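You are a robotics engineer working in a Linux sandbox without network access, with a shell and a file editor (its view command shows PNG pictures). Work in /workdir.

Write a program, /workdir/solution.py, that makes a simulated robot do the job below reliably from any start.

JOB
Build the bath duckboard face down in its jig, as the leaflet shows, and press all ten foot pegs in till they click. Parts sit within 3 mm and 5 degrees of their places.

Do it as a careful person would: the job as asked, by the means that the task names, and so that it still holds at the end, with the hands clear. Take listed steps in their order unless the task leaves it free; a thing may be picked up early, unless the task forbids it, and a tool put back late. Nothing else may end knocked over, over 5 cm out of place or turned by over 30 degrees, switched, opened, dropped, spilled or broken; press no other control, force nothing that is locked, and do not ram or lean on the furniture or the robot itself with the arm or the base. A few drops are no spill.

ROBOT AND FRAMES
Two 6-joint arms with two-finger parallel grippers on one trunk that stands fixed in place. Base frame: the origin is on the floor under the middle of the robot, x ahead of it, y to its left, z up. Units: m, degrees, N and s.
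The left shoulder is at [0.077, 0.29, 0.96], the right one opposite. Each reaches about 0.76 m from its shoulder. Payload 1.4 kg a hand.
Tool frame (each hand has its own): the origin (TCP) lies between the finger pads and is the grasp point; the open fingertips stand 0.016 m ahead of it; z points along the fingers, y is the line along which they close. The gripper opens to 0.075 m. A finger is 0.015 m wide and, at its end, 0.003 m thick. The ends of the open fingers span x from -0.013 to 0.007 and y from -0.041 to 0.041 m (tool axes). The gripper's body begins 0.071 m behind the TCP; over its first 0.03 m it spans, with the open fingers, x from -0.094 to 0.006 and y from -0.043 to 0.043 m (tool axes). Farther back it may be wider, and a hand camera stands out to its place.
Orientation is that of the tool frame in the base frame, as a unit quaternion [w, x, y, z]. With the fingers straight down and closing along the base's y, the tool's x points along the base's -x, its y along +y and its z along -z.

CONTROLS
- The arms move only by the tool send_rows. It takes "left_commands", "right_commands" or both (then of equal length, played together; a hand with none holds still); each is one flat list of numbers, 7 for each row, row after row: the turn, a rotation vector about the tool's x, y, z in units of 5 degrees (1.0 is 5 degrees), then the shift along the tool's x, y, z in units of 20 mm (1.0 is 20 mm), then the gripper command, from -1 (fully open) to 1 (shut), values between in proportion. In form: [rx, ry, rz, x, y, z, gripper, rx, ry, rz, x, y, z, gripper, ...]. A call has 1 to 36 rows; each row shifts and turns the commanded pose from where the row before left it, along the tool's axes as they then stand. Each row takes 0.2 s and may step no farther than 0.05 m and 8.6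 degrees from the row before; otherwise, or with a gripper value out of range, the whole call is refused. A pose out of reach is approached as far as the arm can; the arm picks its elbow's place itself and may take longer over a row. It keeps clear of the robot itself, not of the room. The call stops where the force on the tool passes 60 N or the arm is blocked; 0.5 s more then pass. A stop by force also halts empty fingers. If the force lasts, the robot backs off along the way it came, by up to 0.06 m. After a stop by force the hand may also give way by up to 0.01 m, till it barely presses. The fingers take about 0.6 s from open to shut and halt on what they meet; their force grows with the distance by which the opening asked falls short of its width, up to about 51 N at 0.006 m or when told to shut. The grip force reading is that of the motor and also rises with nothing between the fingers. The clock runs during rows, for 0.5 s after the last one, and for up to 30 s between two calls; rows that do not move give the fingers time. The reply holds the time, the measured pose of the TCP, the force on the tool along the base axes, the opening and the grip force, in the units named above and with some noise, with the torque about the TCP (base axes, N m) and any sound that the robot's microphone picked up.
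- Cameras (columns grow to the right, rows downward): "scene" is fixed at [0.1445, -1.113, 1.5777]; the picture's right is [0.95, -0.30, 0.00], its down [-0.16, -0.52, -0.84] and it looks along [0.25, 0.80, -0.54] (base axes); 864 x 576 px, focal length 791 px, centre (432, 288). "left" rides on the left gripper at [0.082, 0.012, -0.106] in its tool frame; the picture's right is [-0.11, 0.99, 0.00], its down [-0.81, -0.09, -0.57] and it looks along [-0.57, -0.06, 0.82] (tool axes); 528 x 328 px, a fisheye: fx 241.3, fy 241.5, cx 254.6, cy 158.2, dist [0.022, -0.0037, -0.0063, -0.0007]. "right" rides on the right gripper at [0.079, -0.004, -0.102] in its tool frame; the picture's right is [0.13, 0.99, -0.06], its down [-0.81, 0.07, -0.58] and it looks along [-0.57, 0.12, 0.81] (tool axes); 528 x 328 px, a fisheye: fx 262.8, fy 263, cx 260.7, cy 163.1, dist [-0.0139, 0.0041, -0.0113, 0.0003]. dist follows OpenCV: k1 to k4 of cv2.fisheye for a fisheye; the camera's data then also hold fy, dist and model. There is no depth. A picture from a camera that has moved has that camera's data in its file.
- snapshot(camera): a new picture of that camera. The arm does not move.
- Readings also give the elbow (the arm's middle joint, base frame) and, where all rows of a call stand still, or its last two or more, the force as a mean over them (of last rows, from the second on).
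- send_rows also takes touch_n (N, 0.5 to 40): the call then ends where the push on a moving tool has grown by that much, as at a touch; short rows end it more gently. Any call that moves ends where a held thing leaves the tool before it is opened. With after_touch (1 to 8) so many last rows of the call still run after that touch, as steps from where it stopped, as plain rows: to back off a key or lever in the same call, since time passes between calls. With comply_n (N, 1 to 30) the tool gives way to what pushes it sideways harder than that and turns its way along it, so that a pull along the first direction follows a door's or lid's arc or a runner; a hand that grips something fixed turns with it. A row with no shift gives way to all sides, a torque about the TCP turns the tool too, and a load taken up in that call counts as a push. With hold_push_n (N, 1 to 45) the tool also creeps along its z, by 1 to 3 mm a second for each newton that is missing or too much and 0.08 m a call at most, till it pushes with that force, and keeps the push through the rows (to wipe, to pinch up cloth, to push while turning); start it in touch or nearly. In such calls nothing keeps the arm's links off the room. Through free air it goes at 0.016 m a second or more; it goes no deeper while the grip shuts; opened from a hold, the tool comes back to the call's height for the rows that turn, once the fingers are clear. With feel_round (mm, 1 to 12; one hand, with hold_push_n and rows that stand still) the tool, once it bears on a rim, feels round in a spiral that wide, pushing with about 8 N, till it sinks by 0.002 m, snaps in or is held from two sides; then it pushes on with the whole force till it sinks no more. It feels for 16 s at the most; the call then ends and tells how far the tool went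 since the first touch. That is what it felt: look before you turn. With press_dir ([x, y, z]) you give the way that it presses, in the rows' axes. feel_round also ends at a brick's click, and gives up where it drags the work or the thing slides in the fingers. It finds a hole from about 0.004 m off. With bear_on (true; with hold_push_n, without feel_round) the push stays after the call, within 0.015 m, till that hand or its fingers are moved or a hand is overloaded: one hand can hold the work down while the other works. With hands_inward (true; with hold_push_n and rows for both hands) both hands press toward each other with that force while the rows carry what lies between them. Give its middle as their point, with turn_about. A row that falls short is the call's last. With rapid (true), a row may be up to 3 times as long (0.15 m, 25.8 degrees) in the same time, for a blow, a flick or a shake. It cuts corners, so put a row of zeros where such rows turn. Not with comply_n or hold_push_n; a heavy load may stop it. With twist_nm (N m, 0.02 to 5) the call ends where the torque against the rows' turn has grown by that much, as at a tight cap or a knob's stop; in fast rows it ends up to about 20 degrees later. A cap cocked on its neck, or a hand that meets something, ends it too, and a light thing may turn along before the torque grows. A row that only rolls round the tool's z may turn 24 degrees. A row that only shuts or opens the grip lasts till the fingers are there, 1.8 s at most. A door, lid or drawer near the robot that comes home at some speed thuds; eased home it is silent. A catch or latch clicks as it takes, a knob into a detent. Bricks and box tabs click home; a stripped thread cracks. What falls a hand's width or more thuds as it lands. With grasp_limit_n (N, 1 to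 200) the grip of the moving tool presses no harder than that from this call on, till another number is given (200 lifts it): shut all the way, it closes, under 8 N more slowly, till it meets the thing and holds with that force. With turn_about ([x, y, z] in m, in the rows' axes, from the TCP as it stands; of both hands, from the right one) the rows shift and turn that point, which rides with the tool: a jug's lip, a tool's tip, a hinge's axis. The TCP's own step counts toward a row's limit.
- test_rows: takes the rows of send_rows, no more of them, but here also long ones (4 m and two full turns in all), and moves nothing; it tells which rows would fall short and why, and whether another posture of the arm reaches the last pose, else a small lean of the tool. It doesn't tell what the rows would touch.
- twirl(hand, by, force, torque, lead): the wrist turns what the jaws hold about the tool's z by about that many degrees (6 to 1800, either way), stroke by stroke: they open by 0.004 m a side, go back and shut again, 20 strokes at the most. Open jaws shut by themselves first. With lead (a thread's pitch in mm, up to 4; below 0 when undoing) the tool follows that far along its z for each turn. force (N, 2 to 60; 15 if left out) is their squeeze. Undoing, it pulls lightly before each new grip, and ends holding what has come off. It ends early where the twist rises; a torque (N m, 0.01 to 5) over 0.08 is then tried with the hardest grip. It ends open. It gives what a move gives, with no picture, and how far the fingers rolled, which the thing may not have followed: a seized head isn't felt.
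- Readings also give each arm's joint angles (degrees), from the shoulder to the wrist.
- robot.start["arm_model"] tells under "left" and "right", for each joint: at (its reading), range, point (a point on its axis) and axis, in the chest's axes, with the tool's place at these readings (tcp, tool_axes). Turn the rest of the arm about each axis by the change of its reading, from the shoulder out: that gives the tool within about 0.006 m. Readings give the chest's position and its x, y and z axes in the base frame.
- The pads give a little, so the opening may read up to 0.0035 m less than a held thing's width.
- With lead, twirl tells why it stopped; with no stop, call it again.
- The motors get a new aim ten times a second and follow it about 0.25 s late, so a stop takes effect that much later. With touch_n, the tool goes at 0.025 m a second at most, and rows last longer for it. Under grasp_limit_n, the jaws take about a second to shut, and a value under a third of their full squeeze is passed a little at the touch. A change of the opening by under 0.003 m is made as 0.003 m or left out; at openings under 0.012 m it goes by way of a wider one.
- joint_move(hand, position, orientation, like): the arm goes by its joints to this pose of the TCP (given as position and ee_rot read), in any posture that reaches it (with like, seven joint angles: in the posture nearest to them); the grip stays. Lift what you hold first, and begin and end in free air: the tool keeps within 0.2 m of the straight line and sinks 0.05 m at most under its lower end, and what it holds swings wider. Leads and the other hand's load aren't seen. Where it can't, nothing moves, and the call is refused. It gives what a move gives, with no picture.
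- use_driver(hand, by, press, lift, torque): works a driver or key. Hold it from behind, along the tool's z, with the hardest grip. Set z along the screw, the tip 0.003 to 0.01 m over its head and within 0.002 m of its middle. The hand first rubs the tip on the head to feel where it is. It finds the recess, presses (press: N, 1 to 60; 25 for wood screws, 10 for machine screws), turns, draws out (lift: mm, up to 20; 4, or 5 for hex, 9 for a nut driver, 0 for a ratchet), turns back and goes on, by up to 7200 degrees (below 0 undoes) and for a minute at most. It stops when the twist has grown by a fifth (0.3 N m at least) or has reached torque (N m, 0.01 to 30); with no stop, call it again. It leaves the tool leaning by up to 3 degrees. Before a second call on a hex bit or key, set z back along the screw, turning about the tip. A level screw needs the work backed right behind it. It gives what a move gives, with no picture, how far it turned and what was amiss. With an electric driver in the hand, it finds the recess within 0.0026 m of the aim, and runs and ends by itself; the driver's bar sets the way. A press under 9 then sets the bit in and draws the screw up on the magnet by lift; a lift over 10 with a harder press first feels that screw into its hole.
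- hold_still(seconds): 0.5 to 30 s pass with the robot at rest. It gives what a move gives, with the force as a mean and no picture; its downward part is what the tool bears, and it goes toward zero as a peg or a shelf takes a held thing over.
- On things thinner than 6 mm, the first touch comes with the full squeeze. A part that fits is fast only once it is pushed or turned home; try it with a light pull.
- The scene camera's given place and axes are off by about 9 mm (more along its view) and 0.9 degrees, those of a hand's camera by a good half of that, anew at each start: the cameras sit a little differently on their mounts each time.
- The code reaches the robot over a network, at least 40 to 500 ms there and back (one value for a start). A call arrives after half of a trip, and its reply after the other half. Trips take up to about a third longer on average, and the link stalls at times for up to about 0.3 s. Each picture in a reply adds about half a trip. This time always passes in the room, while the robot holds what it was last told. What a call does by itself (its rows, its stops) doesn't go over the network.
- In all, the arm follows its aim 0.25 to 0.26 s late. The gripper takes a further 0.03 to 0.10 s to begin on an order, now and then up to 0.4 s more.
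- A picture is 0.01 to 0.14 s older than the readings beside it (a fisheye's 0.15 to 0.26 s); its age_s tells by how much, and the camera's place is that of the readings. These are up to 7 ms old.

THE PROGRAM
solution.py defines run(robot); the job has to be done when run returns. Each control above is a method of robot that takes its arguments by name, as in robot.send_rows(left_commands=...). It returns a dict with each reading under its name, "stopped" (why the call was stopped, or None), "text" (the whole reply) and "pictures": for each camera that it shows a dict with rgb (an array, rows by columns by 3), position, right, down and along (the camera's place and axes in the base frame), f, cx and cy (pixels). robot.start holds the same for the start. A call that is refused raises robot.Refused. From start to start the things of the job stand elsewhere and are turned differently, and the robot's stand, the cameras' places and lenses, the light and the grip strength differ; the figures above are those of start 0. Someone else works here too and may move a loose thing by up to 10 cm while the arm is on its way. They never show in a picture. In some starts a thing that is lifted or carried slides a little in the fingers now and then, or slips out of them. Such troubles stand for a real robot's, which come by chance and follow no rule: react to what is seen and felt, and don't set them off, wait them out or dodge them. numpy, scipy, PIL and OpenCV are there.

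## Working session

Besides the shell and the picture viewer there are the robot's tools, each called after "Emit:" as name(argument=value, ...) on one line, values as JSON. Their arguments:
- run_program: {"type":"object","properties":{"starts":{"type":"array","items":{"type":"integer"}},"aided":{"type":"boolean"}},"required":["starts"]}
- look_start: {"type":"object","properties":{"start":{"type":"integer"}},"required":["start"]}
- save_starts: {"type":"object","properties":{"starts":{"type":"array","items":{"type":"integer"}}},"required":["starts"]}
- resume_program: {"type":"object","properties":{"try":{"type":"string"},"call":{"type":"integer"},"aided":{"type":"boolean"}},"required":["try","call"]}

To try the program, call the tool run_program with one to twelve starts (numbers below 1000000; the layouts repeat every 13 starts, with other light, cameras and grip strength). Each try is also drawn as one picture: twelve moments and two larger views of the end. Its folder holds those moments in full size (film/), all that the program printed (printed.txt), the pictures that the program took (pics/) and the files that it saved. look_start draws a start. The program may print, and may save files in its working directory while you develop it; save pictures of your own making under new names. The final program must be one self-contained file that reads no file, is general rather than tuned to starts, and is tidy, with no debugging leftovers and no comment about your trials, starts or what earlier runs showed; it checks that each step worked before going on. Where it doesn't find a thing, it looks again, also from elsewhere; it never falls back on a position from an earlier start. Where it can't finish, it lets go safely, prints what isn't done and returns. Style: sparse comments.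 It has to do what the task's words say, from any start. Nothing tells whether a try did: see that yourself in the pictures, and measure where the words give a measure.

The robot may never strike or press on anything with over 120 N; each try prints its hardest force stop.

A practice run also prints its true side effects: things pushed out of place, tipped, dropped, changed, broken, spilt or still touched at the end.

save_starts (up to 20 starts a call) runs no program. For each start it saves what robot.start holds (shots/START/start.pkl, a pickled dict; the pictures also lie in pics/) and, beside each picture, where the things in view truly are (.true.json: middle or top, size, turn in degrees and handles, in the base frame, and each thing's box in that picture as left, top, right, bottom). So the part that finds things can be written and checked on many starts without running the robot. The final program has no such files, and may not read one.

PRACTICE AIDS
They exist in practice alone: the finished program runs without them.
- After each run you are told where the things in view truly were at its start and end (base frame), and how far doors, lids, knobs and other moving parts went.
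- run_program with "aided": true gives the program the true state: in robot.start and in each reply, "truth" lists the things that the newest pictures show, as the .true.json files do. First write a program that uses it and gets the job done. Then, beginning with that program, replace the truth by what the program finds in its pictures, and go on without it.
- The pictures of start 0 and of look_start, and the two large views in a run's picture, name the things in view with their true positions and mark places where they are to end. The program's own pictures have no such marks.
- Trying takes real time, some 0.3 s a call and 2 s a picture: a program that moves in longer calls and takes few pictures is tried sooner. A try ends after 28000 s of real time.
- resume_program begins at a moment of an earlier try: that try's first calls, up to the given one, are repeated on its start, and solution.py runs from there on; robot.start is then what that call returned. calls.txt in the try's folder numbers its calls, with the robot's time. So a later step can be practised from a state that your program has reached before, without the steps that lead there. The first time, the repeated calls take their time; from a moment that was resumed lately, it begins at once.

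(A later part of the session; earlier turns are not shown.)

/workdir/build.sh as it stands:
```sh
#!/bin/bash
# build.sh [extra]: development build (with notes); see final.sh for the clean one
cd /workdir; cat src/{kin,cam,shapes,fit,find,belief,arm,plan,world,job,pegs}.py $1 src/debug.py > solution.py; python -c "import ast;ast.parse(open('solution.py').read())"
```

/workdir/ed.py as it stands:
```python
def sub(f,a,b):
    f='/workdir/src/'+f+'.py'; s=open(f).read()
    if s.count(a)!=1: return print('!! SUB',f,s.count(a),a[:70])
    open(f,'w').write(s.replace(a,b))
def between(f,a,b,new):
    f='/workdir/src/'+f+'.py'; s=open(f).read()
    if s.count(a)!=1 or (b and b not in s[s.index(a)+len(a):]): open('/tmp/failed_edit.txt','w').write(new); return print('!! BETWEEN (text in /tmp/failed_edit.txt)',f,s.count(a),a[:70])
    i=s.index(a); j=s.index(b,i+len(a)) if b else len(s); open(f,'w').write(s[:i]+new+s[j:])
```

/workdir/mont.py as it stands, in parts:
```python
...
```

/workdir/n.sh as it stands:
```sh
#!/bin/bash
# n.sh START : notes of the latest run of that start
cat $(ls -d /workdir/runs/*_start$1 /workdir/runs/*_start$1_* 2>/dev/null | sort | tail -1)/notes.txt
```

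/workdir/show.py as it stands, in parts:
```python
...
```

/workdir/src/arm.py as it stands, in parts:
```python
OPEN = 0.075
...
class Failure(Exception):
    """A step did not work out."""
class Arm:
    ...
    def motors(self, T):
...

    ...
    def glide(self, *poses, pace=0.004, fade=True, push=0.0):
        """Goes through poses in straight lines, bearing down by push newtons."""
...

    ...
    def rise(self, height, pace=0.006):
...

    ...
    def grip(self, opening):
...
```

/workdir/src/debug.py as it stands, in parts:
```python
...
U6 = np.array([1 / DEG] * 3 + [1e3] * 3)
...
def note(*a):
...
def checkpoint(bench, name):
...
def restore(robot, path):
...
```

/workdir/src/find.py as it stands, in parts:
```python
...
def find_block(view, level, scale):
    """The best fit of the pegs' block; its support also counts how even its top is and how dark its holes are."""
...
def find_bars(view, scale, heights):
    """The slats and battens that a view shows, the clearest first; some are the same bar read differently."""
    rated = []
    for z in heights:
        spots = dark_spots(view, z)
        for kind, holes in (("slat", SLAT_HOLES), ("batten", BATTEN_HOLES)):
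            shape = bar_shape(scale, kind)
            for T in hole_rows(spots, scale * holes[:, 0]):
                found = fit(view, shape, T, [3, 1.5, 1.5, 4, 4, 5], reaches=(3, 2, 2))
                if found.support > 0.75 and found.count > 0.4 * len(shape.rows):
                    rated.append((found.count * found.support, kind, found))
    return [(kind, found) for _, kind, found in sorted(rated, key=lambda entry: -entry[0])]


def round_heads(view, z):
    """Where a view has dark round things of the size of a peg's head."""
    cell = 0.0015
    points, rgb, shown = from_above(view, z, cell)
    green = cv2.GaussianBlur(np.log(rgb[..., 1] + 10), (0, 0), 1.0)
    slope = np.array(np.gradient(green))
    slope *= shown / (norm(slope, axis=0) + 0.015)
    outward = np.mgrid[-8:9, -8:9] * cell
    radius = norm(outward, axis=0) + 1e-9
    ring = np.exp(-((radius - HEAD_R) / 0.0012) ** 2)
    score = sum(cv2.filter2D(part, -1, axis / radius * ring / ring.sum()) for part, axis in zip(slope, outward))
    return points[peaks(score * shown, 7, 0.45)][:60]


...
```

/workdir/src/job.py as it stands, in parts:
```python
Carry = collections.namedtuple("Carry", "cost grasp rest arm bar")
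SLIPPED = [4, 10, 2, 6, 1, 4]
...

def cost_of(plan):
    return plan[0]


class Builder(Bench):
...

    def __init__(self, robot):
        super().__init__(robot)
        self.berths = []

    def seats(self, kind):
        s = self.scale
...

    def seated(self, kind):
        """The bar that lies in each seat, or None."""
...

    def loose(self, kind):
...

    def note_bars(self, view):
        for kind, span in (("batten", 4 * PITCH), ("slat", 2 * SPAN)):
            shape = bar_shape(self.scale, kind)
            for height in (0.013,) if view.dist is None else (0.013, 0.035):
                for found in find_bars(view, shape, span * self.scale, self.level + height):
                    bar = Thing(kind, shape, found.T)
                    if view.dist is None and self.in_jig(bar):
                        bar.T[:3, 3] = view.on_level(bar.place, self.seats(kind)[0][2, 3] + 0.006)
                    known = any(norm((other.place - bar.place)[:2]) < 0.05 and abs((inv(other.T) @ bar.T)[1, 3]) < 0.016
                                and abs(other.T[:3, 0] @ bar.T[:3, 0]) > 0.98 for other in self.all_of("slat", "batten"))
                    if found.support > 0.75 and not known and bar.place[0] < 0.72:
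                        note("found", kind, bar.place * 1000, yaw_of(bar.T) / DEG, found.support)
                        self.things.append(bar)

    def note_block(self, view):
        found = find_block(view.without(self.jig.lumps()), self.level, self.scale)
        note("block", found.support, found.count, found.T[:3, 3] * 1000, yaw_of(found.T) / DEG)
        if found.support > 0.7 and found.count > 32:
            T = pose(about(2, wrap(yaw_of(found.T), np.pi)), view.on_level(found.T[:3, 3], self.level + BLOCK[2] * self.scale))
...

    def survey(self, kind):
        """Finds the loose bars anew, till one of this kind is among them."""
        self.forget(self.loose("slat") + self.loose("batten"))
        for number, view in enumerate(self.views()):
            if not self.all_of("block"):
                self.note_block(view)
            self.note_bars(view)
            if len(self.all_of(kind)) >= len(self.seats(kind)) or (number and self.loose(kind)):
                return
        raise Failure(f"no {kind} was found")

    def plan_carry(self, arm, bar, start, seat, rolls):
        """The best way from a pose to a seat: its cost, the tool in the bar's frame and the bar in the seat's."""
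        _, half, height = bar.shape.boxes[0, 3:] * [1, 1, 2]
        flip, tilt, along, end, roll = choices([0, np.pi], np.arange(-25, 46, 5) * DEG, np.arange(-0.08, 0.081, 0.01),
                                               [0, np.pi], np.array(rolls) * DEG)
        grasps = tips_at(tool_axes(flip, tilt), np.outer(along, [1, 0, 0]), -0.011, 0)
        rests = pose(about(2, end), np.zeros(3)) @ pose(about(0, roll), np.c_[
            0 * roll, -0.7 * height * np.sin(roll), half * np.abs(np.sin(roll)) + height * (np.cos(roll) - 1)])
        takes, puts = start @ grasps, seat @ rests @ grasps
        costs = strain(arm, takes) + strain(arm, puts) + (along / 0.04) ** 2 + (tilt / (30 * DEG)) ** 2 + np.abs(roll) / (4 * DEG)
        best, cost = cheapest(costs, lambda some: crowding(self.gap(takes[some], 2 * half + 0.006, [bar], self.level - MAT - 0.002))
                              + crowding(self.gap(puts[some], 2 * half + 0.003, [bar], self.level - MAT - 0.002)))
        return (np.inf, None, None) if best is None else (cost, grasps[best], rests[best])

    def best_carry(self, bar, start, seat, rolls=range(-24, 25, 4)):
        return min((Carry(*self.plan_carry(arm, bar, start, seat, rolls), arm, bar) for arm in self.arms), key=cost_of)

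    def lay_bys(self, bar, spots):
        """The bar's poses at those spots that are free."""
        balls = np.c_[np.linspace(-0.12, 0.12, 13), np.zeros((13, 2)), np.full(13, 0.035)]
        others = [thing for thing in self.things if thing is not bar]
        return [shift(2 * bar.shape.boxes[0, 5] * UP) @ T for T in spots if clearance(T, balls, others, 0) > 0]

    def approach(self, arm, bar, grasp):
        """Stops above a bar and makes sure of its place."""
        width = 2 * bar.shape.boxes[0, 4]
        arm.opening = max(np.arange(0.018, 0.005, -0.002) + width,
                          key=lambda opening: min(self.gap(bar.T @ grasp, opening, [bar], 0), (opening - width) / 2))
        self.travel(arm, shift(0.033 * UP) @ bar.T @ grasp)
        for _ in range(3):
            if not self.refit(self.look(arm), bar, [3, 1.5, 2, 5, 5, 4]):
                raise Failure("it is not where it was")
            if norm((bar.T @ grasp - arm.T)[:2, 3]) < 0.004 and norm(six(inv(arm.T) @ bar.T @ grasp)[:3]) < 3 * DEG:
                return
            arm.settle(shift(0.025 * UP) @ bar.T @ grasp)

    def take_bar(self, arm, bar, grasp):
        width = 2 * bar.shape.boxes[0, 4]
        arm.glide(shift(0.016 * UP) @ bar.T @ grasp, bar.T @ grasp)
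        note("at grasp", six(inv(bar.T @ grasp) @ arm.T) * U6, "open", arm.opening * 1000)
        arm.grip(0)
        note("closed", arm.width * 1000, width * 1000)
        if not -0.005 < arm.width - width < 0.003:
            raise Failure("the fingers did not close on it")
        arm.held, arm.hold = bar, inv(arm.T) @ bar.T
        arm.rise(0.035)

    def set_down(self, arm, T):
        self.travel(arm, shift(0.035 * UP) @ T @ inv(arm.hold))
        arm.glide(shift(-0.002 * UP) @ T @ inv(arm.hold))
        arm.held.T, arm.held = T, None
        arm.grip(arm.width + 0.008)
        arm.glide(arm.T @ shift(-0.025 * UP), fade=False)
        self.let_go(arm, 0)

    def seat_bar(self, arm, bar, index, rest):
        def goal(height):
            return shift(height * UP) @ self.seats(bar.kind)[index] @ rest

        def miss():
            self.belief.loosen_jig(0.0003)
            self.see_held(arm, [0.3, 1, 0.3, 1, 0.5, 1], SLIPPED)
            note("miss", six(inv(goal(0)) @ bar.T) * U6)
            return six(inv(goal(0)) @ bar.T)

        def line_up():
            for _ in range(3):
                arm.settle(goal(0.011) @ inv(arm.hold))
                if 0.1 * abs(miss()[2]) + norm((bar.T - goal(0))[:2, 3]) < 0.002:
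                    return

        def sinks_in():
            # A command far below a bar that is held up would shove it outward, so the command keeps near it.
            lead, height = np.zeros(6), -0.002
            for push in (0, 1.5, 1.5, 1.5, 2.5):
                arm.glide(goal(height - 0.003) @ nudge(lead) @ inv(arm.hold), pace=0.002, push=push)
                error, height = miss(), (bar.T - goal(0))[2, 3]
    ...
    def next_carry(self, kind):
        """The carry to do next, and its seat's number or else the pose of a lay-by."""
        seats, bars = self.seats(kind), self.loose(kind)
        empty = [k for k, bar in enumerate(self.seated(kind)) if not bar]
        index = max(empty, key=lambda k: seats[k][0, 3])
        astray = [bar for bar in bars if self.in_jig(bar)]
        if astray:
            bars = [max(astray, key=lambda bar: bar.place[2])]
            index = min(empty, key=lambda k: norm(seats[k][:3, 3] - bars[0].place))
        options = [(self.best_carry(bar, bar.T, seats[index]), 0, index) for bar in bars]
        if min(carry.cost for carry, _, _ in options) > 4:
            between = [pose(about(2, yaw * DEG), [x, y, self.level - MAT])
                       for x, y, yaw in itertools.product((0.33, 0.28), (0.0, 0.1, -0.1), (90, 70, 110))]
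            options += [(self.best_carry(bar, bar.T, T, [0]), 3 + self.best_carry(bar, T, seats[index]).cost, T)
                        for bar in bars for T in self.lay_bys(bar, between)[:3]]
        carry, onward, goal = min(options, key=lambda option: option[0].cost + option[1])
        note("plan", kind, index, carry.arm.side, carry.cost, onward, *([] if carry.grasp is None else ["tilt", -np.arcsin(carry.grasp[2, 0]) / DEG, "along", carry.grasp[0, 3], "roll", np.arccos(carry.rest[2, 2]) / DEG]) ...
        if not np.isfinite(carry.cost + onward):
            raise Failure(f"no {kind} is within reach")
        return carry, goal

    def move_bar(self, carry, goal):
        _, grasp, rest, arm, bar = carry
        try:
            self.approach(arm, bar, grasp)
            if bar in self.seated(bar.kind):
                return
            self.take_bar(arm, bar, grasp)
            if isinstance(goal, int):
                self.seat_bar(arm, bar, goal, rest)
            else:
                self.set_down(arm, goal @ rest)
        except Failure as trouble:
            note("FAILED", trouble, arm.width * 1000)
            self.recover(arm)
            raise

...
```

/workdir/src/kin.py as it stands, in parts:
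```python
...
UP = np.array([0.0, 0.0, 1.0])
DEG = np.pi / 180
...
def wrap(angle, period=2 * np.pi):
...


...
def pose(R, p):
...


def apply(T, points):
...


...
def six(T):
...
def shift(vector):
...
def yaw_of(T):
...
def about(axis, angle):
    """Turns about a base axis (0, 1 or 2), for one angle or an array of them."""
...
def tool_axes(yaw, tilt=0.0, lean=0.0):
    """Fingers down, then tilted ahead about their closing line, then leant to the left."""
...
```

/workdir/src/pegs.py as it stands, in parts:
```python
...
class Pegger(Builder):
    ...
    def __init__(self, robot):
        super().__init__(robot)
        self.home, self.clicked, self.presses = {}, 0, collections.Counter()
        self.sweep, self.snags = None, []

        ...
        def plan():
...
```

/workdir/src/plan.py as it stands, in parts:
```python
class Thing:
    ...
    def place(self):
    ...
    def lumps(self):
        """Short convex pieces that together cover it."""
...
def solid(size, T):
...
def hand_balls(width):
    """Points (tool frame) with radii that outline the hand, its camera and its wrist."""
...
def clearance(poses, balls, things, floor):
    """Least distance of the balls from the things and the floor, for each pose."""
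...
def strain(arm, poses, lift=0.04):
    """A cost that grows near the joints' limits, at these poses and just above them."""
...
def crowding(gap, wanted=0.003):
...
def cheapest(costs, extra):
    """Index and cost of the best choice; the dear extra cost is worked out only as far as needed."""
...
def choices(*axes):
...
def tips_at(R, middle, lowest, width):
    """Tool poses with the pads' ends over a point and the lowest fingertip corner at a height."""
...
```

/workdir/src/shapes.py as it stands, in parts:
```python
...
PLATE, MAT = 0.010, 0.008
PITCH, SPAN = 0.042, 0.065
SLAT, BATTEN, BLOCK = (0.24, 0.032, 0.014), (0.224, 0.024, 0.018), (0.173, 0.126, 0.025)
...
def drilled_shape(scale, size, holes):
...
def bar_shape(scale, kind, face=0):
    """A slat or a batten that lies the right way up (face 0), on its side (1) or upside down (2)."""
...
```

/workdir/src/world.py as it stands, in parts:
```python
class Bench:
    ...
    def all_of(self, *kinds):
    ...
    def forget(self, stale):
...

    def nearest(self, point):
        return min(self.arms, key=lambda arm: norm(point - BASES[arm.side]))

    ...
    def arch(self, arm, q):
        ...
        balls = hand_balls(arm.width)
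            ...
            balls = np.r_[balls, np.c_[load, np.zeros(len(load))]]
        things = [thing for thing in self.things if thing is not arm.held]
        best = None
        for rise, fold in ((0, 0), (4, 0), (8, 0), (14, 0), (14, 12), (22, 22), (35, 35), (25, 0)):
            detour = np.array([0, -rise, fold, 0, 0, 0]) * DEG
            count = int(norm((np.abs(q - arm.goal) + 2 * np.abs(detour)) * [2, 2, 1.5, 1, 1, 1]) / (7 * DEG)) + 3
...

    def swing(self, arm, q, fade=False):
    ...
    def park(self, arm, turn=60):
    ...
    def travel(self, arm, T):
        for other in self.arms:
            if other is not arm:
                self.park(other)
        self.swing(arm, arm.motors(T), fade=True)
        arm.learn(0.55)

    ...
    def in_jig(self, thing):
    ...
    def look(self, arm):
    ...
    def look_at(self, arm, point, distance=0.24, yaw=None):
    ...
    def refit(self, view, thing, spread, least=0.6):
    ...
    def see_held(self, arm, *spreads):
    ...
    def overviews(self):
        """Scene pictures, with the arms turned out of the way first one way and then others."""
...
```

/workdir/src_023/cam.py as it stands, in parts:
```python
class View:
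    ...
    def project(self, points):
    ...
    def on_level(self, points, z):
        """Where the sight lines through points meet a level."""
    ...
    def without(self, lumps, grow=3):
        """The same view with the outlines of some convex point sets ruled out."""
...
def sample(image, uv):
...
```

```bash
cd /workdir && python - <<'EOF'
from ed import *
sub('world','''        things = [thing for thing in self.things if thing is not arm.held]
        best = None
''','''        things = [thing for thing in self.things if thing is not arm.held]
        things.append(solid([0.2, 0.11, 0.2], self.other(arm).T @ shift(-0.13 * UP)))
        best = None
''')
sub('world','''    def nearest(self, point):''','''    def other(self, arm):
        return self.arms[arm is self.arms[0]]

    def nearest(self, point):''')
sub('world','''        for other in self.arms:
            if other is not arm:
                self.park(other)
        self.swing(arm, arm.motors(T), fade=True)''','''        if not self.other(arm).held:
            self.park(self.other(arm))
        self.swing(arm, arm.motors(T), fade=True)''')
sub('job','''def cost_of(plan):
    return plan[0]
''','''def bar_grasps(flip, tilt, along):
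    return tips_at(tool_axes(flip, tilt), np.outer(along, [1, 0, 0]), -0.011, 0)


def righting(bar):
    """The frame of a bar's true top in that of the face which lies uppermost."""
    _, half, depth = bar.shape.boxes[0, 3:]
    return pose(about(0, -bar.face * np.pi / 2), [0, half * (bar.face == 1), -depth * bar.face])
''')
sub('job','''    def __init__(self, robot):
        super().__init__(robot)
        self.berths = []

''','''    def __init__(self, robot):
        super().__init__(robot)
        self.snags = []

''')
sub('pegs','self.sweep, self.snags = None, []','self.sweep = None')
between('job','    def plan_carry(','    def approach(','''    def plan_carry(self, arm, bar, start, seat, rolls):
        """The best way from a pose to a seat, with the tool in the bar's frame and the bar in the seat's."""
        _, half, height = bar.shape.boxes[0, 3:] * [1, 1, 2]
        flip, tilt, along, end, roll = choices([0, np.pi], np.arange(-25, 46, 5) * DEG, np.arange(-0.08, 0.081, 0.01),
                                               [0, np.pi], np.array(rolls) * DEG)
        grasps = bar_grasps(flip, tilt, along)
        rests = pose(about(2, end), np.zeros(3)) @ pose(about(0, roll), np.c_[
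            0 * roll, -0.7 * height * np.sin(roll), half * np.abs(np.sin(roll)) + height * (np.cos(roll) - 1)])
        takes, puts = start @ grasps, seat @ rests @ grasps
        costs = (strain(arm, takes) + strain(arm, puts) + (np.abs(along) / 0.04 - 1.25 * bool(bar.face)) ** 2
                 + (tilt / (30 * DEG)) ** 2 + np.abs(roll) / (4 * DEG))
        best, cost = cheapest(costs, lambda some: crowding(self.gap(takes[some], 2 * half + 0.006, [bar], self.level - MAT - 0.002))
                              + crowding(self.gap(puts[some], 2 * half + 0.003, [bar], self.level - MAT - 0.002)))
        return Carry(cost, grasps[best or 0], rests[best or 0], arm, bar)

    def best_carry(self, bar, start, seat, rolls=range(-24, 25, 4)):
        return min((self.plan_carry(arm, bar, start, seat, rolls) for arm in self.arms), key=lambda carry: carry.cost)

    def lay_bys(self, bar):
        """Poses for a bar on the free table between the arms."""
        spots = [pose(about(2, yaw * DEG), [x, y, self.level - MAT])
                 for x, y, yaw in itertools.product((0.33, 0.28), (0.0, 0.1, -0.1), (90, 70, 110))]
        balls = np.c_[np.linspace(-0.12, 0.12, 13), np.zeros((13, 2)), np.full(13, 0.035)]
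        others = [thing for thing in self.things if thing is not bar]
        return [shift(2 * bar.shape.boxes[0, 5] * UP) @ T for T in spots if clearance(T, balls, others, 0) > 0]

''')
sub('job','''            between = [pose(about(2, yaw * DEG), [x, y, self.level - MAT])
                       for x, y, yaw in itertools.product((0.33, 0.28), (0.0, 0.1, -0.1), (90, 70, 110))]
''','')
sub('job','self.lay_bys(bar, between)[:3]','self.lay_bys(bar)[:3]')
between('job','    def take_bar(','    def set_down(','''    def take_bar(self, arm, bar, grasp):
        arm.glide(bar.T @ shift(0.016 * UP) @ grasp, bar.T @ grasp)
        note("at grasp", six(inv(bar.T @ grasp) @ arm.T) * U6, "open", arm.opening * 1000)
        arm.grip(0)
        note("closed", arm.width * 1000, 2000 * bar.shape.boxes[0, 4])
        if not -0.005 < arm.width - 2 * bar.shape.boxes[0, 4] < 0.003:
            raise Failure("the fingers did not close on it")
        arm.held, arm.hold = bar, inv(arm.T) @ bar.T

    def plan_handover(self, giver, taker):
        """Where one hand is to hold a bar out, and the other's grasp on its top."""
        gripped, back = inv(giver.hold), shift(-0.06 * UP)
        flip, tilt, yaw, roll, x, y = choices([0, np.pi], np.arange(-15, 31, 15) * DEG, np.arange(0, 360, 15) * DEG,
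                                              np.arange(-90, 91, 15) * DEG, [0.36, 0.42], [-0.08, 0, 0.08])
        grasps = bar_grasps(flip, tilt, [gripped[0, 3] - np.copysign(0.085, gripped[0, 3])])
        shows = pose(about(2, yaw) @ about(0, roll), np.c_[x, y, 0 * x + self.level + 0.15])
        gives, takes = shows @ gripped, shows @ grasps
        costs = sum(strain(arm, poses, 0) + strain(arm, poses @ back, 0) + 0.3 * (arm.motors(poses)[:, 4:] ** 2).sum(1)
                    for arm, poses in ((giver, gives), (taker, takes))) + (tilt / (30 * DEG)) ** 2
        best, cost = cheapest(costs, lambda some: sum(crowding(self.gap(poses[some] @ step, OPEN) - 0.02, 0.02)
                                                   for poses in (gives, takes) for step in (np.eye(4), back)))
        if best is None:
            raise Failure("it cannot be passed to the other hand")
        note("handover", cost, np.array([flip[best], tilt[best], yaw[best], roll[best]]) / DEG, x[best], y[best], giver.motors(gives[best]) / DEG, taker.motors(takes[best]) / DEG)
        return gives[best], grasps[best]

    def turn_over(self, giver, bar):
        """Passes a bar that lay on a wrong face to the other hand, which takes it from its top and lays it down."""
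        taker = self.other(giver)
        self.see_held(giver, [1.5, 3, 1.5, 2, 2, 2], SLIPPED)
        giver.hold, bar.shape, bar.face = giver.hold @ righting(bar), bar_shape(self.scale, bar.kind), 0
        offer, grasp = self.plan_handover(giver, taker)
        self.travel(giver, offer)
        bar.T, taker.opening = giver.T @ giver.hold, 0.06
        self.travel(taker, bar.T @ shift(0.05 * UP) @ grasp)
        self.refit(self.look(taker), bar, [3, 3, 3, 4, 4, 4])
        self.take_bar(taker, bar, grasp)
        giver.held = None
        giver.grip(0.055)
        giver.glide(giver.T @ shift(-0.06 * UP), pace=0.01, fade=False)
        spots = self.lay_bys(bar)[:3]
        carry, T = min(((self.plan_carry(taker, bar, T, T, [0]), T) for T in spots), key=lambda option: option[0].cost)
        self.set_down(taker, min((T @ pose(about(2, end), np.zeros(3)) for T in self.lay_bys(bar) for end in (0, np.pi)),
                                 key=lambda T: strain(taker, T @ inv(taker.hold))))

''')
sub('job','''        spots = self.lay_bys(bar)[:3]
        carry, T = min(((self.plan_carry(taker, bar, T, T, [0]), T) for T in spots), key=lambda option: option[0].cost)
''','')
sub('job','''            self.take_bar(arm, bar, grasp)
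            if isinstance(goal, int):''','''            self.take_bar(arm, bar, grasp)
            arm.rise(0.035)
            if bar.face:
                self.turn_over(arm, bar)
            elif isinstance(goal, int):''')
between('job','    def note_bars(','    def survey(','''    def note_bars(self, view):
        for kind, found in find_bars(view, self.scale, self.level + np.array([0.013] if view.dist is None else [0.013, 0.035])):
            bar = Thing(kind, bar_shape(self.scale, kind), found.T)
            if view.dist is None and self.in_jig(bar):
                bar.T[:3, 3] = view.on_level(bar.place, self.seats(kind)[0][2, 3] + 0.006)
            if bar.place[0] < 0.72 and not any(same_bar(bar.T, other.T) for other in self.all_of("slat", "batten")):
                note("found", kind, bar.place * 1000, yaw_of(bar.T) / DEG, found.support)
                self.things.append(bar)

    def note_block(self, view):
        found = find_block(view.without([lump for thing in self.all_of("jig", "slat") for lump in thing.lumps()]), self.level, self.scale)
        note("block", found.support, found.count, found.T[:3, 3] * 1000, yaw_of(found.T) / DEG)
        if found.support > 0.68 and found.count > 32:
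            T = pose(about(2, wrap(yaw_of(found.T), np.pi)), view.on_level(found.T[:3, 3], self.level + BLOCK[2] * self.scale))
            self.forget(self.all_of("block"))
            self.things.append(Thing("block", drilled_shape(self.scale, BLOCK, []), T))

''')
sub('job','''            if not self.all_of("block"):
                self.note_block(view)
            self.note_bars(view)
''','''            self.note_bars(view)
            if not self.all_of("block"):
                self.note_block(view)
''')
sub('find','found.count > 0.4 * len(shape.rows):','found.count > 0.62 * len(shape.rows):')
sub('find','''def round_heads(''','''def same_bar(first, second):
    T = inv(first) @ second
    return abs(T[0, 3]) < 0.18 and abs(T[1, 3]) < 0.016 and abs(T[0, 0]) > 0.98


def shows_lugs(view, T, scale):
    """Whether light and dark bands cross a batten between its holes, as they do on its underside."""
    gap, x, y = np.mgrid[-1.5:2, -0.011:0.011:23j, -0.007:0.007:8j]
    uv = view.project(apply(T, scale * np.stack([gap * PITCH + x, y, 0 * x], -1).reshape(4, -1, 3)))
    shades = np.log(sample(view.rgb, uv).mean(2) + 10).reshape(x.shape).mean(2)[sample(view.usable, uv).min(1) > 0.99]
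    steps = shades[:, 3:] - shades[:, :-3]
    return (np.minimum(steps.max(1), -steps.min(1)) > 0.07).sum() > 1


def round_heads(''')
EOF
cat > src/x20.py <<'EOF'


def run(robot):
    job = restore(robot, "/workdir/runs/036_start118/slat.pkl")
    job.survey("batten")
    for bar, face in ((job.loose("batten")[0], 1), (job.seated("slat")[4], 2)):
        bar.face = face
        carry = job.best_carry(bar, bar.T, bar.T, [0])
        note("carry", carry.cost, carry.arm.side, carry.grasp[0, 3])
        job.approach(carry.arm, bar, carry.grasp)
        job.take_bar(carry.arm, bar, carry.grasp)
        carry.arm.rise(0.035)
        job.turn_over(carry.arm, bar)
        note("DOWN", bar.place * 1000)
        job.look_at(job.nearest(bar.place), bar.place, 0.25)
    next(job.overviews())
    job.look_at(job.arms[0], np.array([0.36, 0.1, job.level]), 0.33)
    checkpoint(job, "turned")
EOF
./build.sh src/x20.py
```

```text
(no output)
```

Emit:
resume_program(try="036_start118", call=151)

```text
start 118: the program ran to its end; ended at 539 s after 14 calls; force stops 0; side effects: db rail1 is still touched; picture: runs/037_start118/film.png
truly, at the start (base frame, m): duckboard jig middle [0.559, -0.022, 0.755], turned 5.0 degrees; cypress slat middle [0.572, 0.154, 0.747], turned 175.0 degrees; cypress slat middle [0.56, 0.217, 0.747], turned -178.0 degrees; cypress slat middle [0.57, 0.28, 0.747], turned 1.0 degrees; cypress slat middle [0.571, 0.349, 0.747], turned 177.0 degrees; cypress slat middle [0.574, 0.393, 0.747], turned 178.0 degrees; notched batten middle [0.549, -0.164, 0.749], turned 93.0 degrees; notched batten middle [0.556, -0.234, 0.749], turned 96.0 degrees; foot peg middle [0.458, -0.279, 0.76], turned 37.0 degrees; foot peg middle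 [0.457, -0.323, 0.76], turned -92.0 degrees; foot peg middle [0.455, -0.367, 0.76], turned -35.0 degrees; foot peg middle [0.502, -0.28, 0.76], turned 60.0 degrees; foot peg middle [0.5, -0.324, 0.76], turned -176.0 degrees; foot peg middle [0.499, -0.368, 0.76], turned 89.0 degrees; foot peg middle [0.628, -0.397, 0.749], turned -9.0 degrees; foot peg middle [0.613, -0.321, 0.749], turned -91.0 degrees
truly, at the end (base frame, m): duckboard jig middle [0.559, -0.022, 0.755], turned 5.0 degrees; cypress slat middle [0.559, -0.022, 0.757], turned -175.0 degrees; cypress slat middle [0.563, -0.061, 0.757], turned -174.0 degrees; cypress slat middle [0.567, -0.1, 0.757], turned -175.0 degrees; cypress slat middle [0.555, 0.017, 0.757], turned -175.0 degrees; cypress slat middle [0.552, 0.058, 0.757], turned -175.0 degrees; notched batten middle [0.549, -0.164, 0.749], turned 93.0 degrees; notched batten middle [0.422, 0.072, 0.881], turned 106.0 degrees; foot peg middle [0.458, -0.279, 0.76], turned 37.0 degrees; foot peg middle [0.457, -0.323, 0.76], turned -92.0 degrees; foot peg middle [0.455, -0.367, 0.76], turned -35.0 degrees; foot peg middle [0.502, -0.28, 0.76], turned 60.0 degrees; foot peg middle [0.5, -0.324, 0.76], turned -176.0 degrees; foot peg middle [0.499, -0.368, 0.76], turned 89.0 degrees; foot peg middle [0.628, -0.398, 0.749], turned -98.0 degrees; foot peg middle [0.613, -0.321, 0.749], turned -179.0 degrees
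ck (most recent call last):
  File "solution.py", line 1953, in run
    try: inner(Spy(robot))
         ~~~~~^^^^^^^^^^^^
  File "solution.py", line 1881, in run
    job.turn_over(carry.arm, bar)
    ~~~~~~~~~~~~~^^^^^^^^^^^^^^^^
  File "solution.py", line 1394, in turn_over
    self.take_bar(taker, bar, grasp)
    ~~~~~~~~~~~~~^^^^^^^^^^^^^^^^^^^
  File "solution.py", line 1364, in take_bar
    raise Failure("the fingers did not close on it")
<run_path>.Failure: the fingers did not close on it
```

```bash
cd /workdir && ./n.sh 118 | grep -v " jig " | head -30 | cut -c1-200; python show.py 037_start118 2 1.3 - 0:5
```

```text
c2 t496 p0 found batten [555.3 -233.3 755.1] 5.86 1.00
c2 t496 p0 found batten [549.1 -162.7 753.5] 2.39 1.00
c2 t496 p0 carry 0.00 right -0.05
c5 t506 p0   slack right 0.64 76 [-0.20 0.13 0.24 0.08 0.65 -0.88] 0.88
c5 t506 p1   refit batten 1.00 98 [-0.54 0.60 0.21 -0.84 -0.26 2.8]
c6 t512 p1 at grasp [-0.11 0.23 0.03 0.78 -0.22 1.1] open 28.59
c7 t514 p1 closed 21.60 22.59
c9 t516 p2   refit batten 1.00 53 [-0.09 -0.02 -0.07 0.11 -0.09 -0.03]
c9 t516 p2 handover 0.49 [0.00 0.00 15.0 -45.0] 0.42 0.08 [33.3 41.9 79.4 40.3 41.9 26.1] [-11.1 31.8 96.9 28.1 -40.6 -36.4]
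c12 t530 p3   refit batten 0.30 17 [-0.12 -4.0 1.9 3.2 3.6 6.1]
c13 t537 p3 at grasp [0.15 0.11 -0.08 0.10 -0.38 0.42] open 60.00
c14 t539 p3 closed 12.40 22.59
c14 t539 p3 Traceback (most recent call last):
  File "solution.py", line 1953, in run
    try: inner(Spy(robot))
         ~~~~~^^^^^^^^^^^^
  File "solution.py", line 1881, in run
    job.turn_over(carry.arm, bar)
    ~~~~~~~~~~~~~^^^^^^^^^^^^^^^^
  File "solution.py", line 1394, in turn_over
    self.take_bar(taker, bar, grasp)
    ~~~~~~~~~~~~~^^^^^^^^^^^^^^^^^^^
  File "solution.py", line 1364, in take_bar
    raise Failure("the fingers did not close on it")
<run_path>.Failure: the fingers did not close on it

c14 t539 p3 real 67.36 cpu 1.28
```

View /workdir/v/a.png

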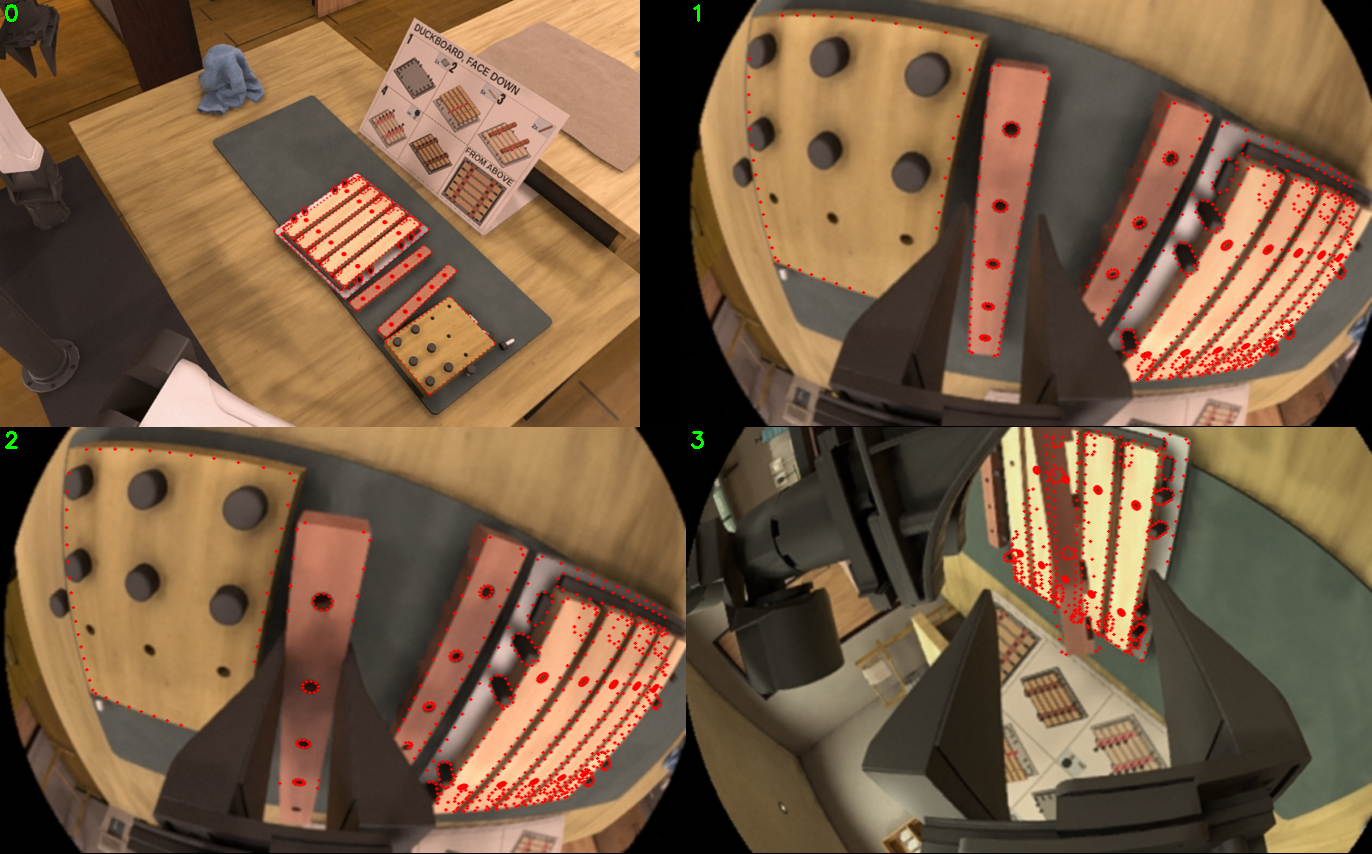

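```bash
cd /workdir && python - <<'EOF'
from ed import *
between('job','    def plan_handover(','    def turn_over(','''    def plan_handover(self, giver, taker):
        """Where one hand is to hold a bar out, and the other's grasp on its top."""
        gripped, back, balls = inv(giver.hold), shift(-0.06 * UP), hand_balls(OPEN)
        grasps = bar_grasps(*choices([0, np.pi], np.arange(-15, 31, 15) * DEG, [gripped[0, 3] - np.copysign(0.09, gripped[0, 3])]))
        apart = np.array([(norm(apply(grasp, balls[:, :3])[:, None] - apply(gripped, balls[:, :3]), axis=2)
                           - balls[:, 3] - balls[:, 3:]).min() for grasp in grasps])
        k, yaw, roll, x, y = choices(np.flatnonzero(apart > 0.025), np.arange(0, 360, 15) * DEG, np.arange(-90, 91, 15) * DEG,
                                     [0.36, 0.42], [-0.08, 0, 0.08])
        shows = pose(about(2, yaw) @ about(0, roll), np.c_[x, y, 0 * x + self.level + 0.15])
        hands = [(arm, shows @ grasp @ step) for arm, grasp in ((giver, gripped), (taker, grasps[k])) for step in (np.eye(4), back)]
        costs = sum(strain(arm, poses, 0) + 0.15 * (arm.motors(poses)[:, 4:] ** 2).sum(1) for arm, poses in hands)
        best, cost = cheapest(costs + 4 * grasps[k, 2, 0] ** 2,
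                              lambda some: sum(crowding(self.gap(poses[some], OPEN) - 0.02, 0.02) for _, poses in hands))
        if best is None:
            raise Failure("it cannot be passed to the other hand")
        note("handover", cost, k[best], apart * 1000, np.array([yaw[best], roll[best]]) / DEG, x[best], y[best], *[arm.motors(poses[best]) / DEG for arm, poses in hands[::2]])
        return shows[best] @ gripped, grasps[k[best]]

''')
sub('job','if not -0.005 < arm.width - 2 * bar','if not -0.006 < arm.width - 2 * bar')
sub('x20','''        job.turn_over(carry.arm, bar)
''','''        real = bar_shape
        globals()["bar_shape"] = lambda s, kind: real(s, kind, face)
        job.turn_over(carry.arm, bar)
        globals()["bar_shape"] = real
''')
EOF
./build.sh src/x20.py
```

```text
(no output)
```

Emit:
resume_program(try="036_start118", call=151)

```text
start 118: the program ran to its end; ended at 516 s after 9 calls; force stops 0; side effects: db rail1 is still touched; picture: runs/038_start118/film.png
truly, at the start (base frame, m): duckboard jig middle [0.559, -0.022, 0.755], turned 5.0 degrees; cypress slat middle [0.572, 0.154, 0.747], turned 175.0 degrees; cypress slat middle [0.56, 0.217, 0.747], turned -178.0 degrees; cypress slat middle [0.57, 0.28, 0.747], turned 1.0 degrees; cypress slat middle [0.571, 0.349, 0.747], turned 177.0 degrees; cypress slat middle [0.574, 0.393, 0.747], turned 178.0 degrees; notched batten middle [0.549, -0.164, 0.749], turned 93.0 degrees; notched batten middle [0.556, -0.234, 0.749], turned 96.0 degrees; foot peg middle [0.458, -0.279, 0.76], turned 37.0 degrees; foot peg middle [0.457, -0.323, 0.76], turned -92.0 degrees; foot peg middle [0.455, -0.367, 0.76], turned -35.0 degrees; foot peg middle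 [0.502, -0.28, 0.76], turned 60.0 degrees; foot peg middle [0.5, -0.324, 0.76], turned -176.0 degrees; foot peg middle [0.499, -0.368, 0.76], turned 89.0 degrees; foot peg middle [0.628, -0.397, 0.749], turned -9.0 degrees; foot peg middle [0.613, -0.321, 0.749], turned -91.0 degrees
truly, at the end (base frame, m): duckboard jig middle [0.559, -0.022, 0.755], turned 5.0 degrees; cypress slat middle [0.559, -0.022, 0.757], turned -175.0 degrees; cypress slat middle [0.563, -0.061, 0.757], turned -174.0 degrees; cypress slat middle [0.567, -0.1, 0.757], turned -175.0 degrees; cypress slat middle [0.555, 0.017, 0.757], turned -175.0 degrees; cypress slat middle [0.552, 0.058, 0.757], turned -175.0 degrees; notched batten middle [0.549, -0.164, 0.749], turned 93.0 degrees; notched batten middle [0.557, -0.234, 0.782], turned 96.0 degrees; foot peg middle [0.458, -0.279, 0.76], turned 37.0 degrees; foot peg middle [0.457, -0.323, 0.76], turned -92.0 degrees; foot peg middle [0.455, -0.367, 0.76], turned -35.0 degrees; foot peg middle [0.502, -0.28, 0.76], turned 60.0 degrees; foot peg middle [0.5, -0.324, 0.76], turned -176.0 degrees; foot peg middle [0.499, -0.368, 0.76], turned 89.0 degrees; foot peg middle [0.628, -0.398, 0.749], turned -98.0 degrees; foot peg middle [0.613, -0.321, 0.749], turned -179.0 degrees
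", line 1957, in run
    try: inner(Spy(robot))
         ~~~~~^^^^^^^^^^^^
  File "solution.py", line 1884, in run
    job.turn_over(carry.arm, bar)
    ~~~~~~~~~~~~~^^^^^^^^^^^^^^^^
  File "solution.py", line 1390, in turn_over
    offer, grasp = self.plan_handover(giver, taker)
                   ~~~~~~~~~~~~~~~~~~^^^^^^^^^^^^^^
  File "solution.py", line 1381, in plan_handover
    raise Failure("it cannot be passed to the other hand")
<run_path>.Failure: it cannot be passed to the other hand
```

```bash
cd /workdir && ./n.sh 118 | grep -v -E " jig | slack " | sed -n 8,50p | cut -c1-220; python show.py 118 3 1.1 r 3:11
```

```text
c9 t516 p2 Traceback (most recent call last):
  File "solution.py", line 1957, in run
    try: inner(Spy(robot))
         ~~~~~^^^^^^^^^^^^
  File "solution.py", line 1884, in run
    job.turn_over(carry.arm, bar)
    ~~~~~~~~~~~~~^^^^^^^^^^^^^^^^
  File "solution.py", line 1390, in turn_over
    offer, grasp = self.plan_handover(giver, taker)
                   ~~~~~~~~~~~~~~~~~~^^^^^^^^^^^^^^
  File "solution.py", line 1381, in plan_handover
    raise Failure("it cannot be passed to the other hand")
<run_path>.Failure: it cannot be passed to the other hand

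c9 t516 p2 real 30.52 cpu 0.86Traceback (most recent call last):
  File "/workdir/show.py", line 10, in <module>
    mont(ims,'v/a.png',int(sys.argv[2]))
    ~~~~^^^^^^^^^^^^^^^^^^^^^^^^^^^^^^^^
  File "/workdir/mont.py", line 5, in mont
    h=max(i.shape[0] for i in ims); w=max(i.shape[1] for i in ims)
ValueError: max() iterable argument is empty
```

View /workdir/v/a.png

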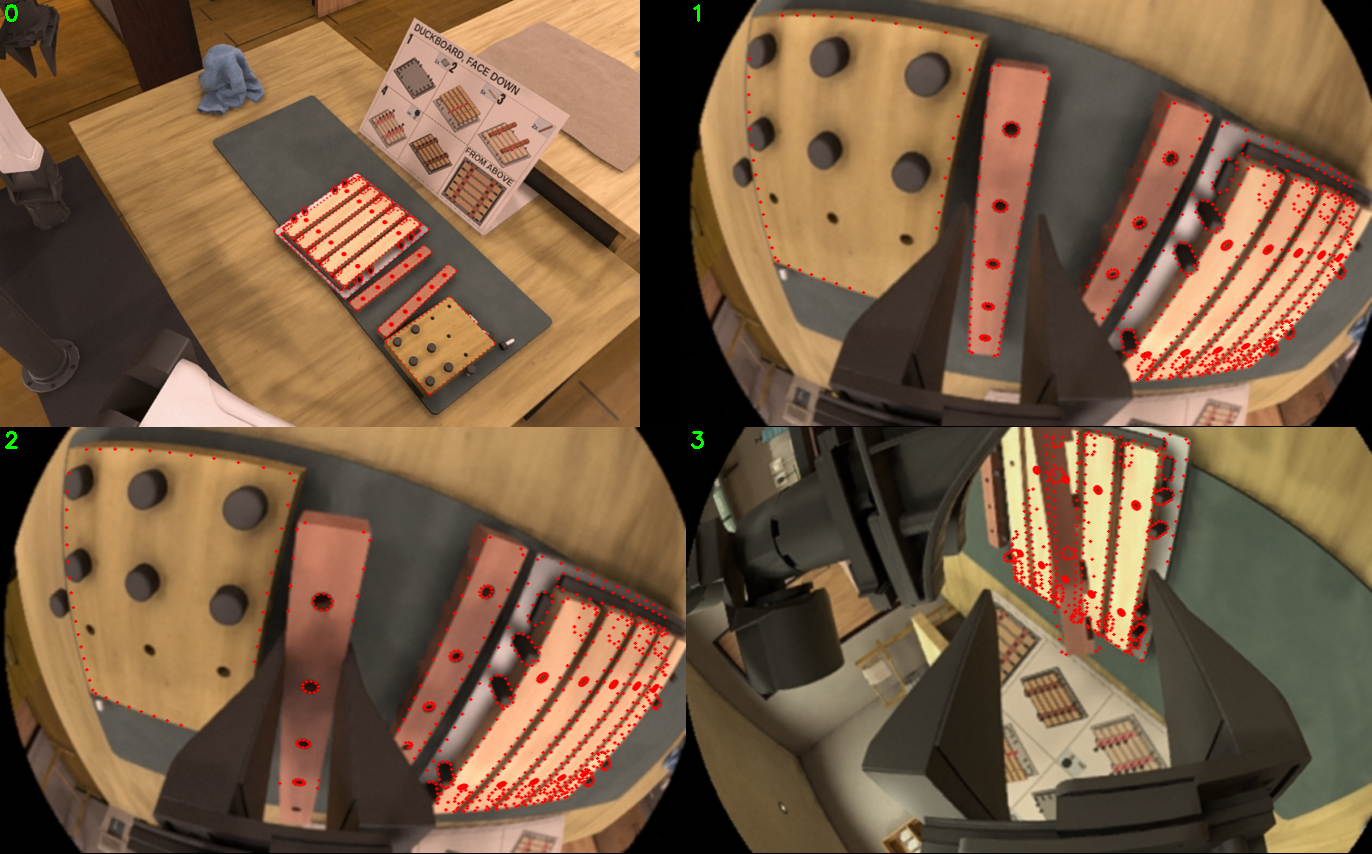

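```bash
cd /workdir && python - <<'EOF'
from ed import *
sub('job','shift(-0.06 * UP), hand_balls(OPEN)','shift(-0.06 * UP), hand_balls(0.05)')
sub('job','apart > 0.025','apart > 0.02')
sub('job','bar.T, taker.opening = giver.T @ giver.hold, 0.06','bar.T, taker.opening = giver.T @ giver.hold, 0.055')
sub('job','giver.grip(0.055)','giver.grip(0.05)')
EOF
cat > t36.py <<'EOF'
from dev import *
job=restore(None,'runs/036_start118/slat.pkl')
for side in (0,1):
  for face in (1,2):
    for flip,tilt,along in itertools.product((0,np.pi),(0,35*DEG),(-0.05,0.03)):
        bar=Thing('batten',bar_shape(job.scale,'batten',face),np.eye(4),face)
        g=job.arms[side]; g.hold=inv(bar_grasps(np.array([flip]),np.array([tilt]),[along])[0])@righting(bar)
        print(side,face,int(flip),int(tilt/DEG),along,end=' ')
        try:
            _,grasp=job.plan_handover(g,job.other(g))
            c=min(strain(job.other(g),T@pose(about(2,e),np.zeros(3))@grasp) for T in job.lay_bys(bar) for e in (0,np.pi))
            if c>1: print('    put',c)
        except Failure as e: print(e)
EOF
python t36.py | cut -c1-190 | head -20
```

```text
0 1 0 0 -0.05 c0 t0 p-1 handover 1.76 7 [34.2 24.7 15.4 8.5 -1.8 4.8 12.3 21.7] [255.0 -30.0] 0.36 0.00 [-59.0 12.8 142.2 -25.2 36.3 62.4] [28.5 31.7 88.5 56.8 40.6 -36.2]
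0 1 0 0 0.03 c0 t0 p-1 handover 1.09 6 [3.1 22.0 44.1 62.1 77.3 73.0 52.8 24.5] [210.0 -15.0] 0.42 -0.08 [-50.9 33.6 136.6 -64.7 -9.5 90.7] [26.3 44.5 62.3 57.4 14.7 1.7]
0 1 0 35 -0.05 c0 t0 p-1 handover 1.23 6 [67.1 62.1 50.4 30.1 2.5 19.9 37.9 52.8] [240.0 -15.0] 0.42 -0.08 [-35.2 33.9 137.8 -67.2 -30.8 86.8] [23.9 31.8 82.9 60.5 19.9 -32.1]
0 1 0 35 0.03 c0 t0 p-1 handover 1.21 6 [2.0 5.9 20.7 17.9 11.4 15.4 22.5 16.1] [225.0 -30.0] 0.36 -0.08 [-47.9 19.8 136.8 -37.4 -33.5 86.4] [26.9 41.0 71.9 59.5 32.0 -10.8]
0 1 3 0 -0.05 c0 t0 p-1 handover 0.47 5 [77.3 73.0 55.9 28.7 3.1 22.0 44.1 62.1] [195.0 -45.0] 0.42 0.08 [-8.5 33.4 93.5 31.9 -41.6 -33.3] [34.4 44.8 73.6 42.0 41.3 27.9]
0 1 3 0 0.03 c0 t0 p-1 handover 0.47 5 [-1.8 4.8 12.3 21.7 34.2 24.7 15.4 8.5] [165.0 -45.0] 0.42 -0.08 [-31.2 48.0 67.5 49.1 -44.2 -24.2] [10.6 35.0 91.2 29.3 39.0 35.5]
0 1 3 35 -0.05 c0 t0 p-1 handover 0.77 6 [14.4 19.8 25.2 16.1 2.0 5.9 20.7 22.8] [195.0 -45.0] 0.42 0.08 [-16.7 13.0 131.3 -17.4 -11.9 -53.8] [36.2 30.0 99.9 13.0 32.5 39.9]
0 1 3 35 0.03 c0 t0 p-1 handover 0.48 5 [2.5 19.9 37.9 52.8 67.1 62.1 49.8 25.5] [165.0 -45.0] 0.42 -0.08 [-36.3 22.3 117.6 -11.5 -20.3 -47.4] [10.9 33.8 93.3 28.2 38.9 35.9]
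0 2 0 0 -0.05 it cannot be passed to the other hand
0 2 0 0 0.03 it cannot be passed to the other hand
0 2 0 35 -0.05 it cannot be passed to the other hand
0 2 0 35 0.03 it cannot be passed to the other hand
0 2 3 0 -0.05 it cannot be passed to the other hand
0 2 3 0 0.03 c0 t0 p-1 handover 6.04 6 [33.4 47.9 51.1 52.7 51.6 50.0 51.1 52.4] [180.0 -90.0] 0.42 -0.08 [-27.2 54.5 111.5 -76.0 -63.7 -91.8] [6.4 53.6 114.1 -80.0 68.2 92.5]
0 2 3 35 -0.05 it cannot be passed to the other hand
0 2 3 35 0.03 it cannot be passed to the other hand
1 1 0 0 -0.05 c0 t0 p-1 handover 0.47 1 [34.2 24.7 15.4 8.5 -1.8 4.8 12.3 21.7] [15.0 -45.0] 0.42 0.08 [33.2 41.5 78.9 41.1 41.7 26.3] [-10.7 32.8 95.2 29.0 -40.8 -36.0]
1 1 0 0 0.03 c0 t0 p-1 handover 0.47 1 [3.1 22.0 44.1 62.1 77.3 73.0 52.8 24.5] [345.0 -45.0] 0.42 -0.08 [10.6 28.1 101.9 25.5 39.0 35.6] [-33.9 41.9 79.1 41.4 -43.4 -27.7]
1 1 0 35 -0.05 c0 t0 p-1 handover 0.50 1 [67.1 62.1 50.4 30.1 2.5 19.9 37.9 52.8] [15.0 -45.0] 0.42 0.08 [39.0 17.7 124.1 -16.2 16.7 49.3] [-11.1 31.6 97.2 28.0 -40.6 -36.5]
1 1 0 35 0.03 c0 t0 p-1 handover 0.80 2 [2.0 5.9 20.7 17.9 11.4 15.4 22.5 16.1] [345.0 -45.0] 0.42 -0.08 [19.8 8.3 137.1 -21.1 7.9 55.9] [-35.8 27.7 103.8 13.5 -34.4 -39.6]
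```

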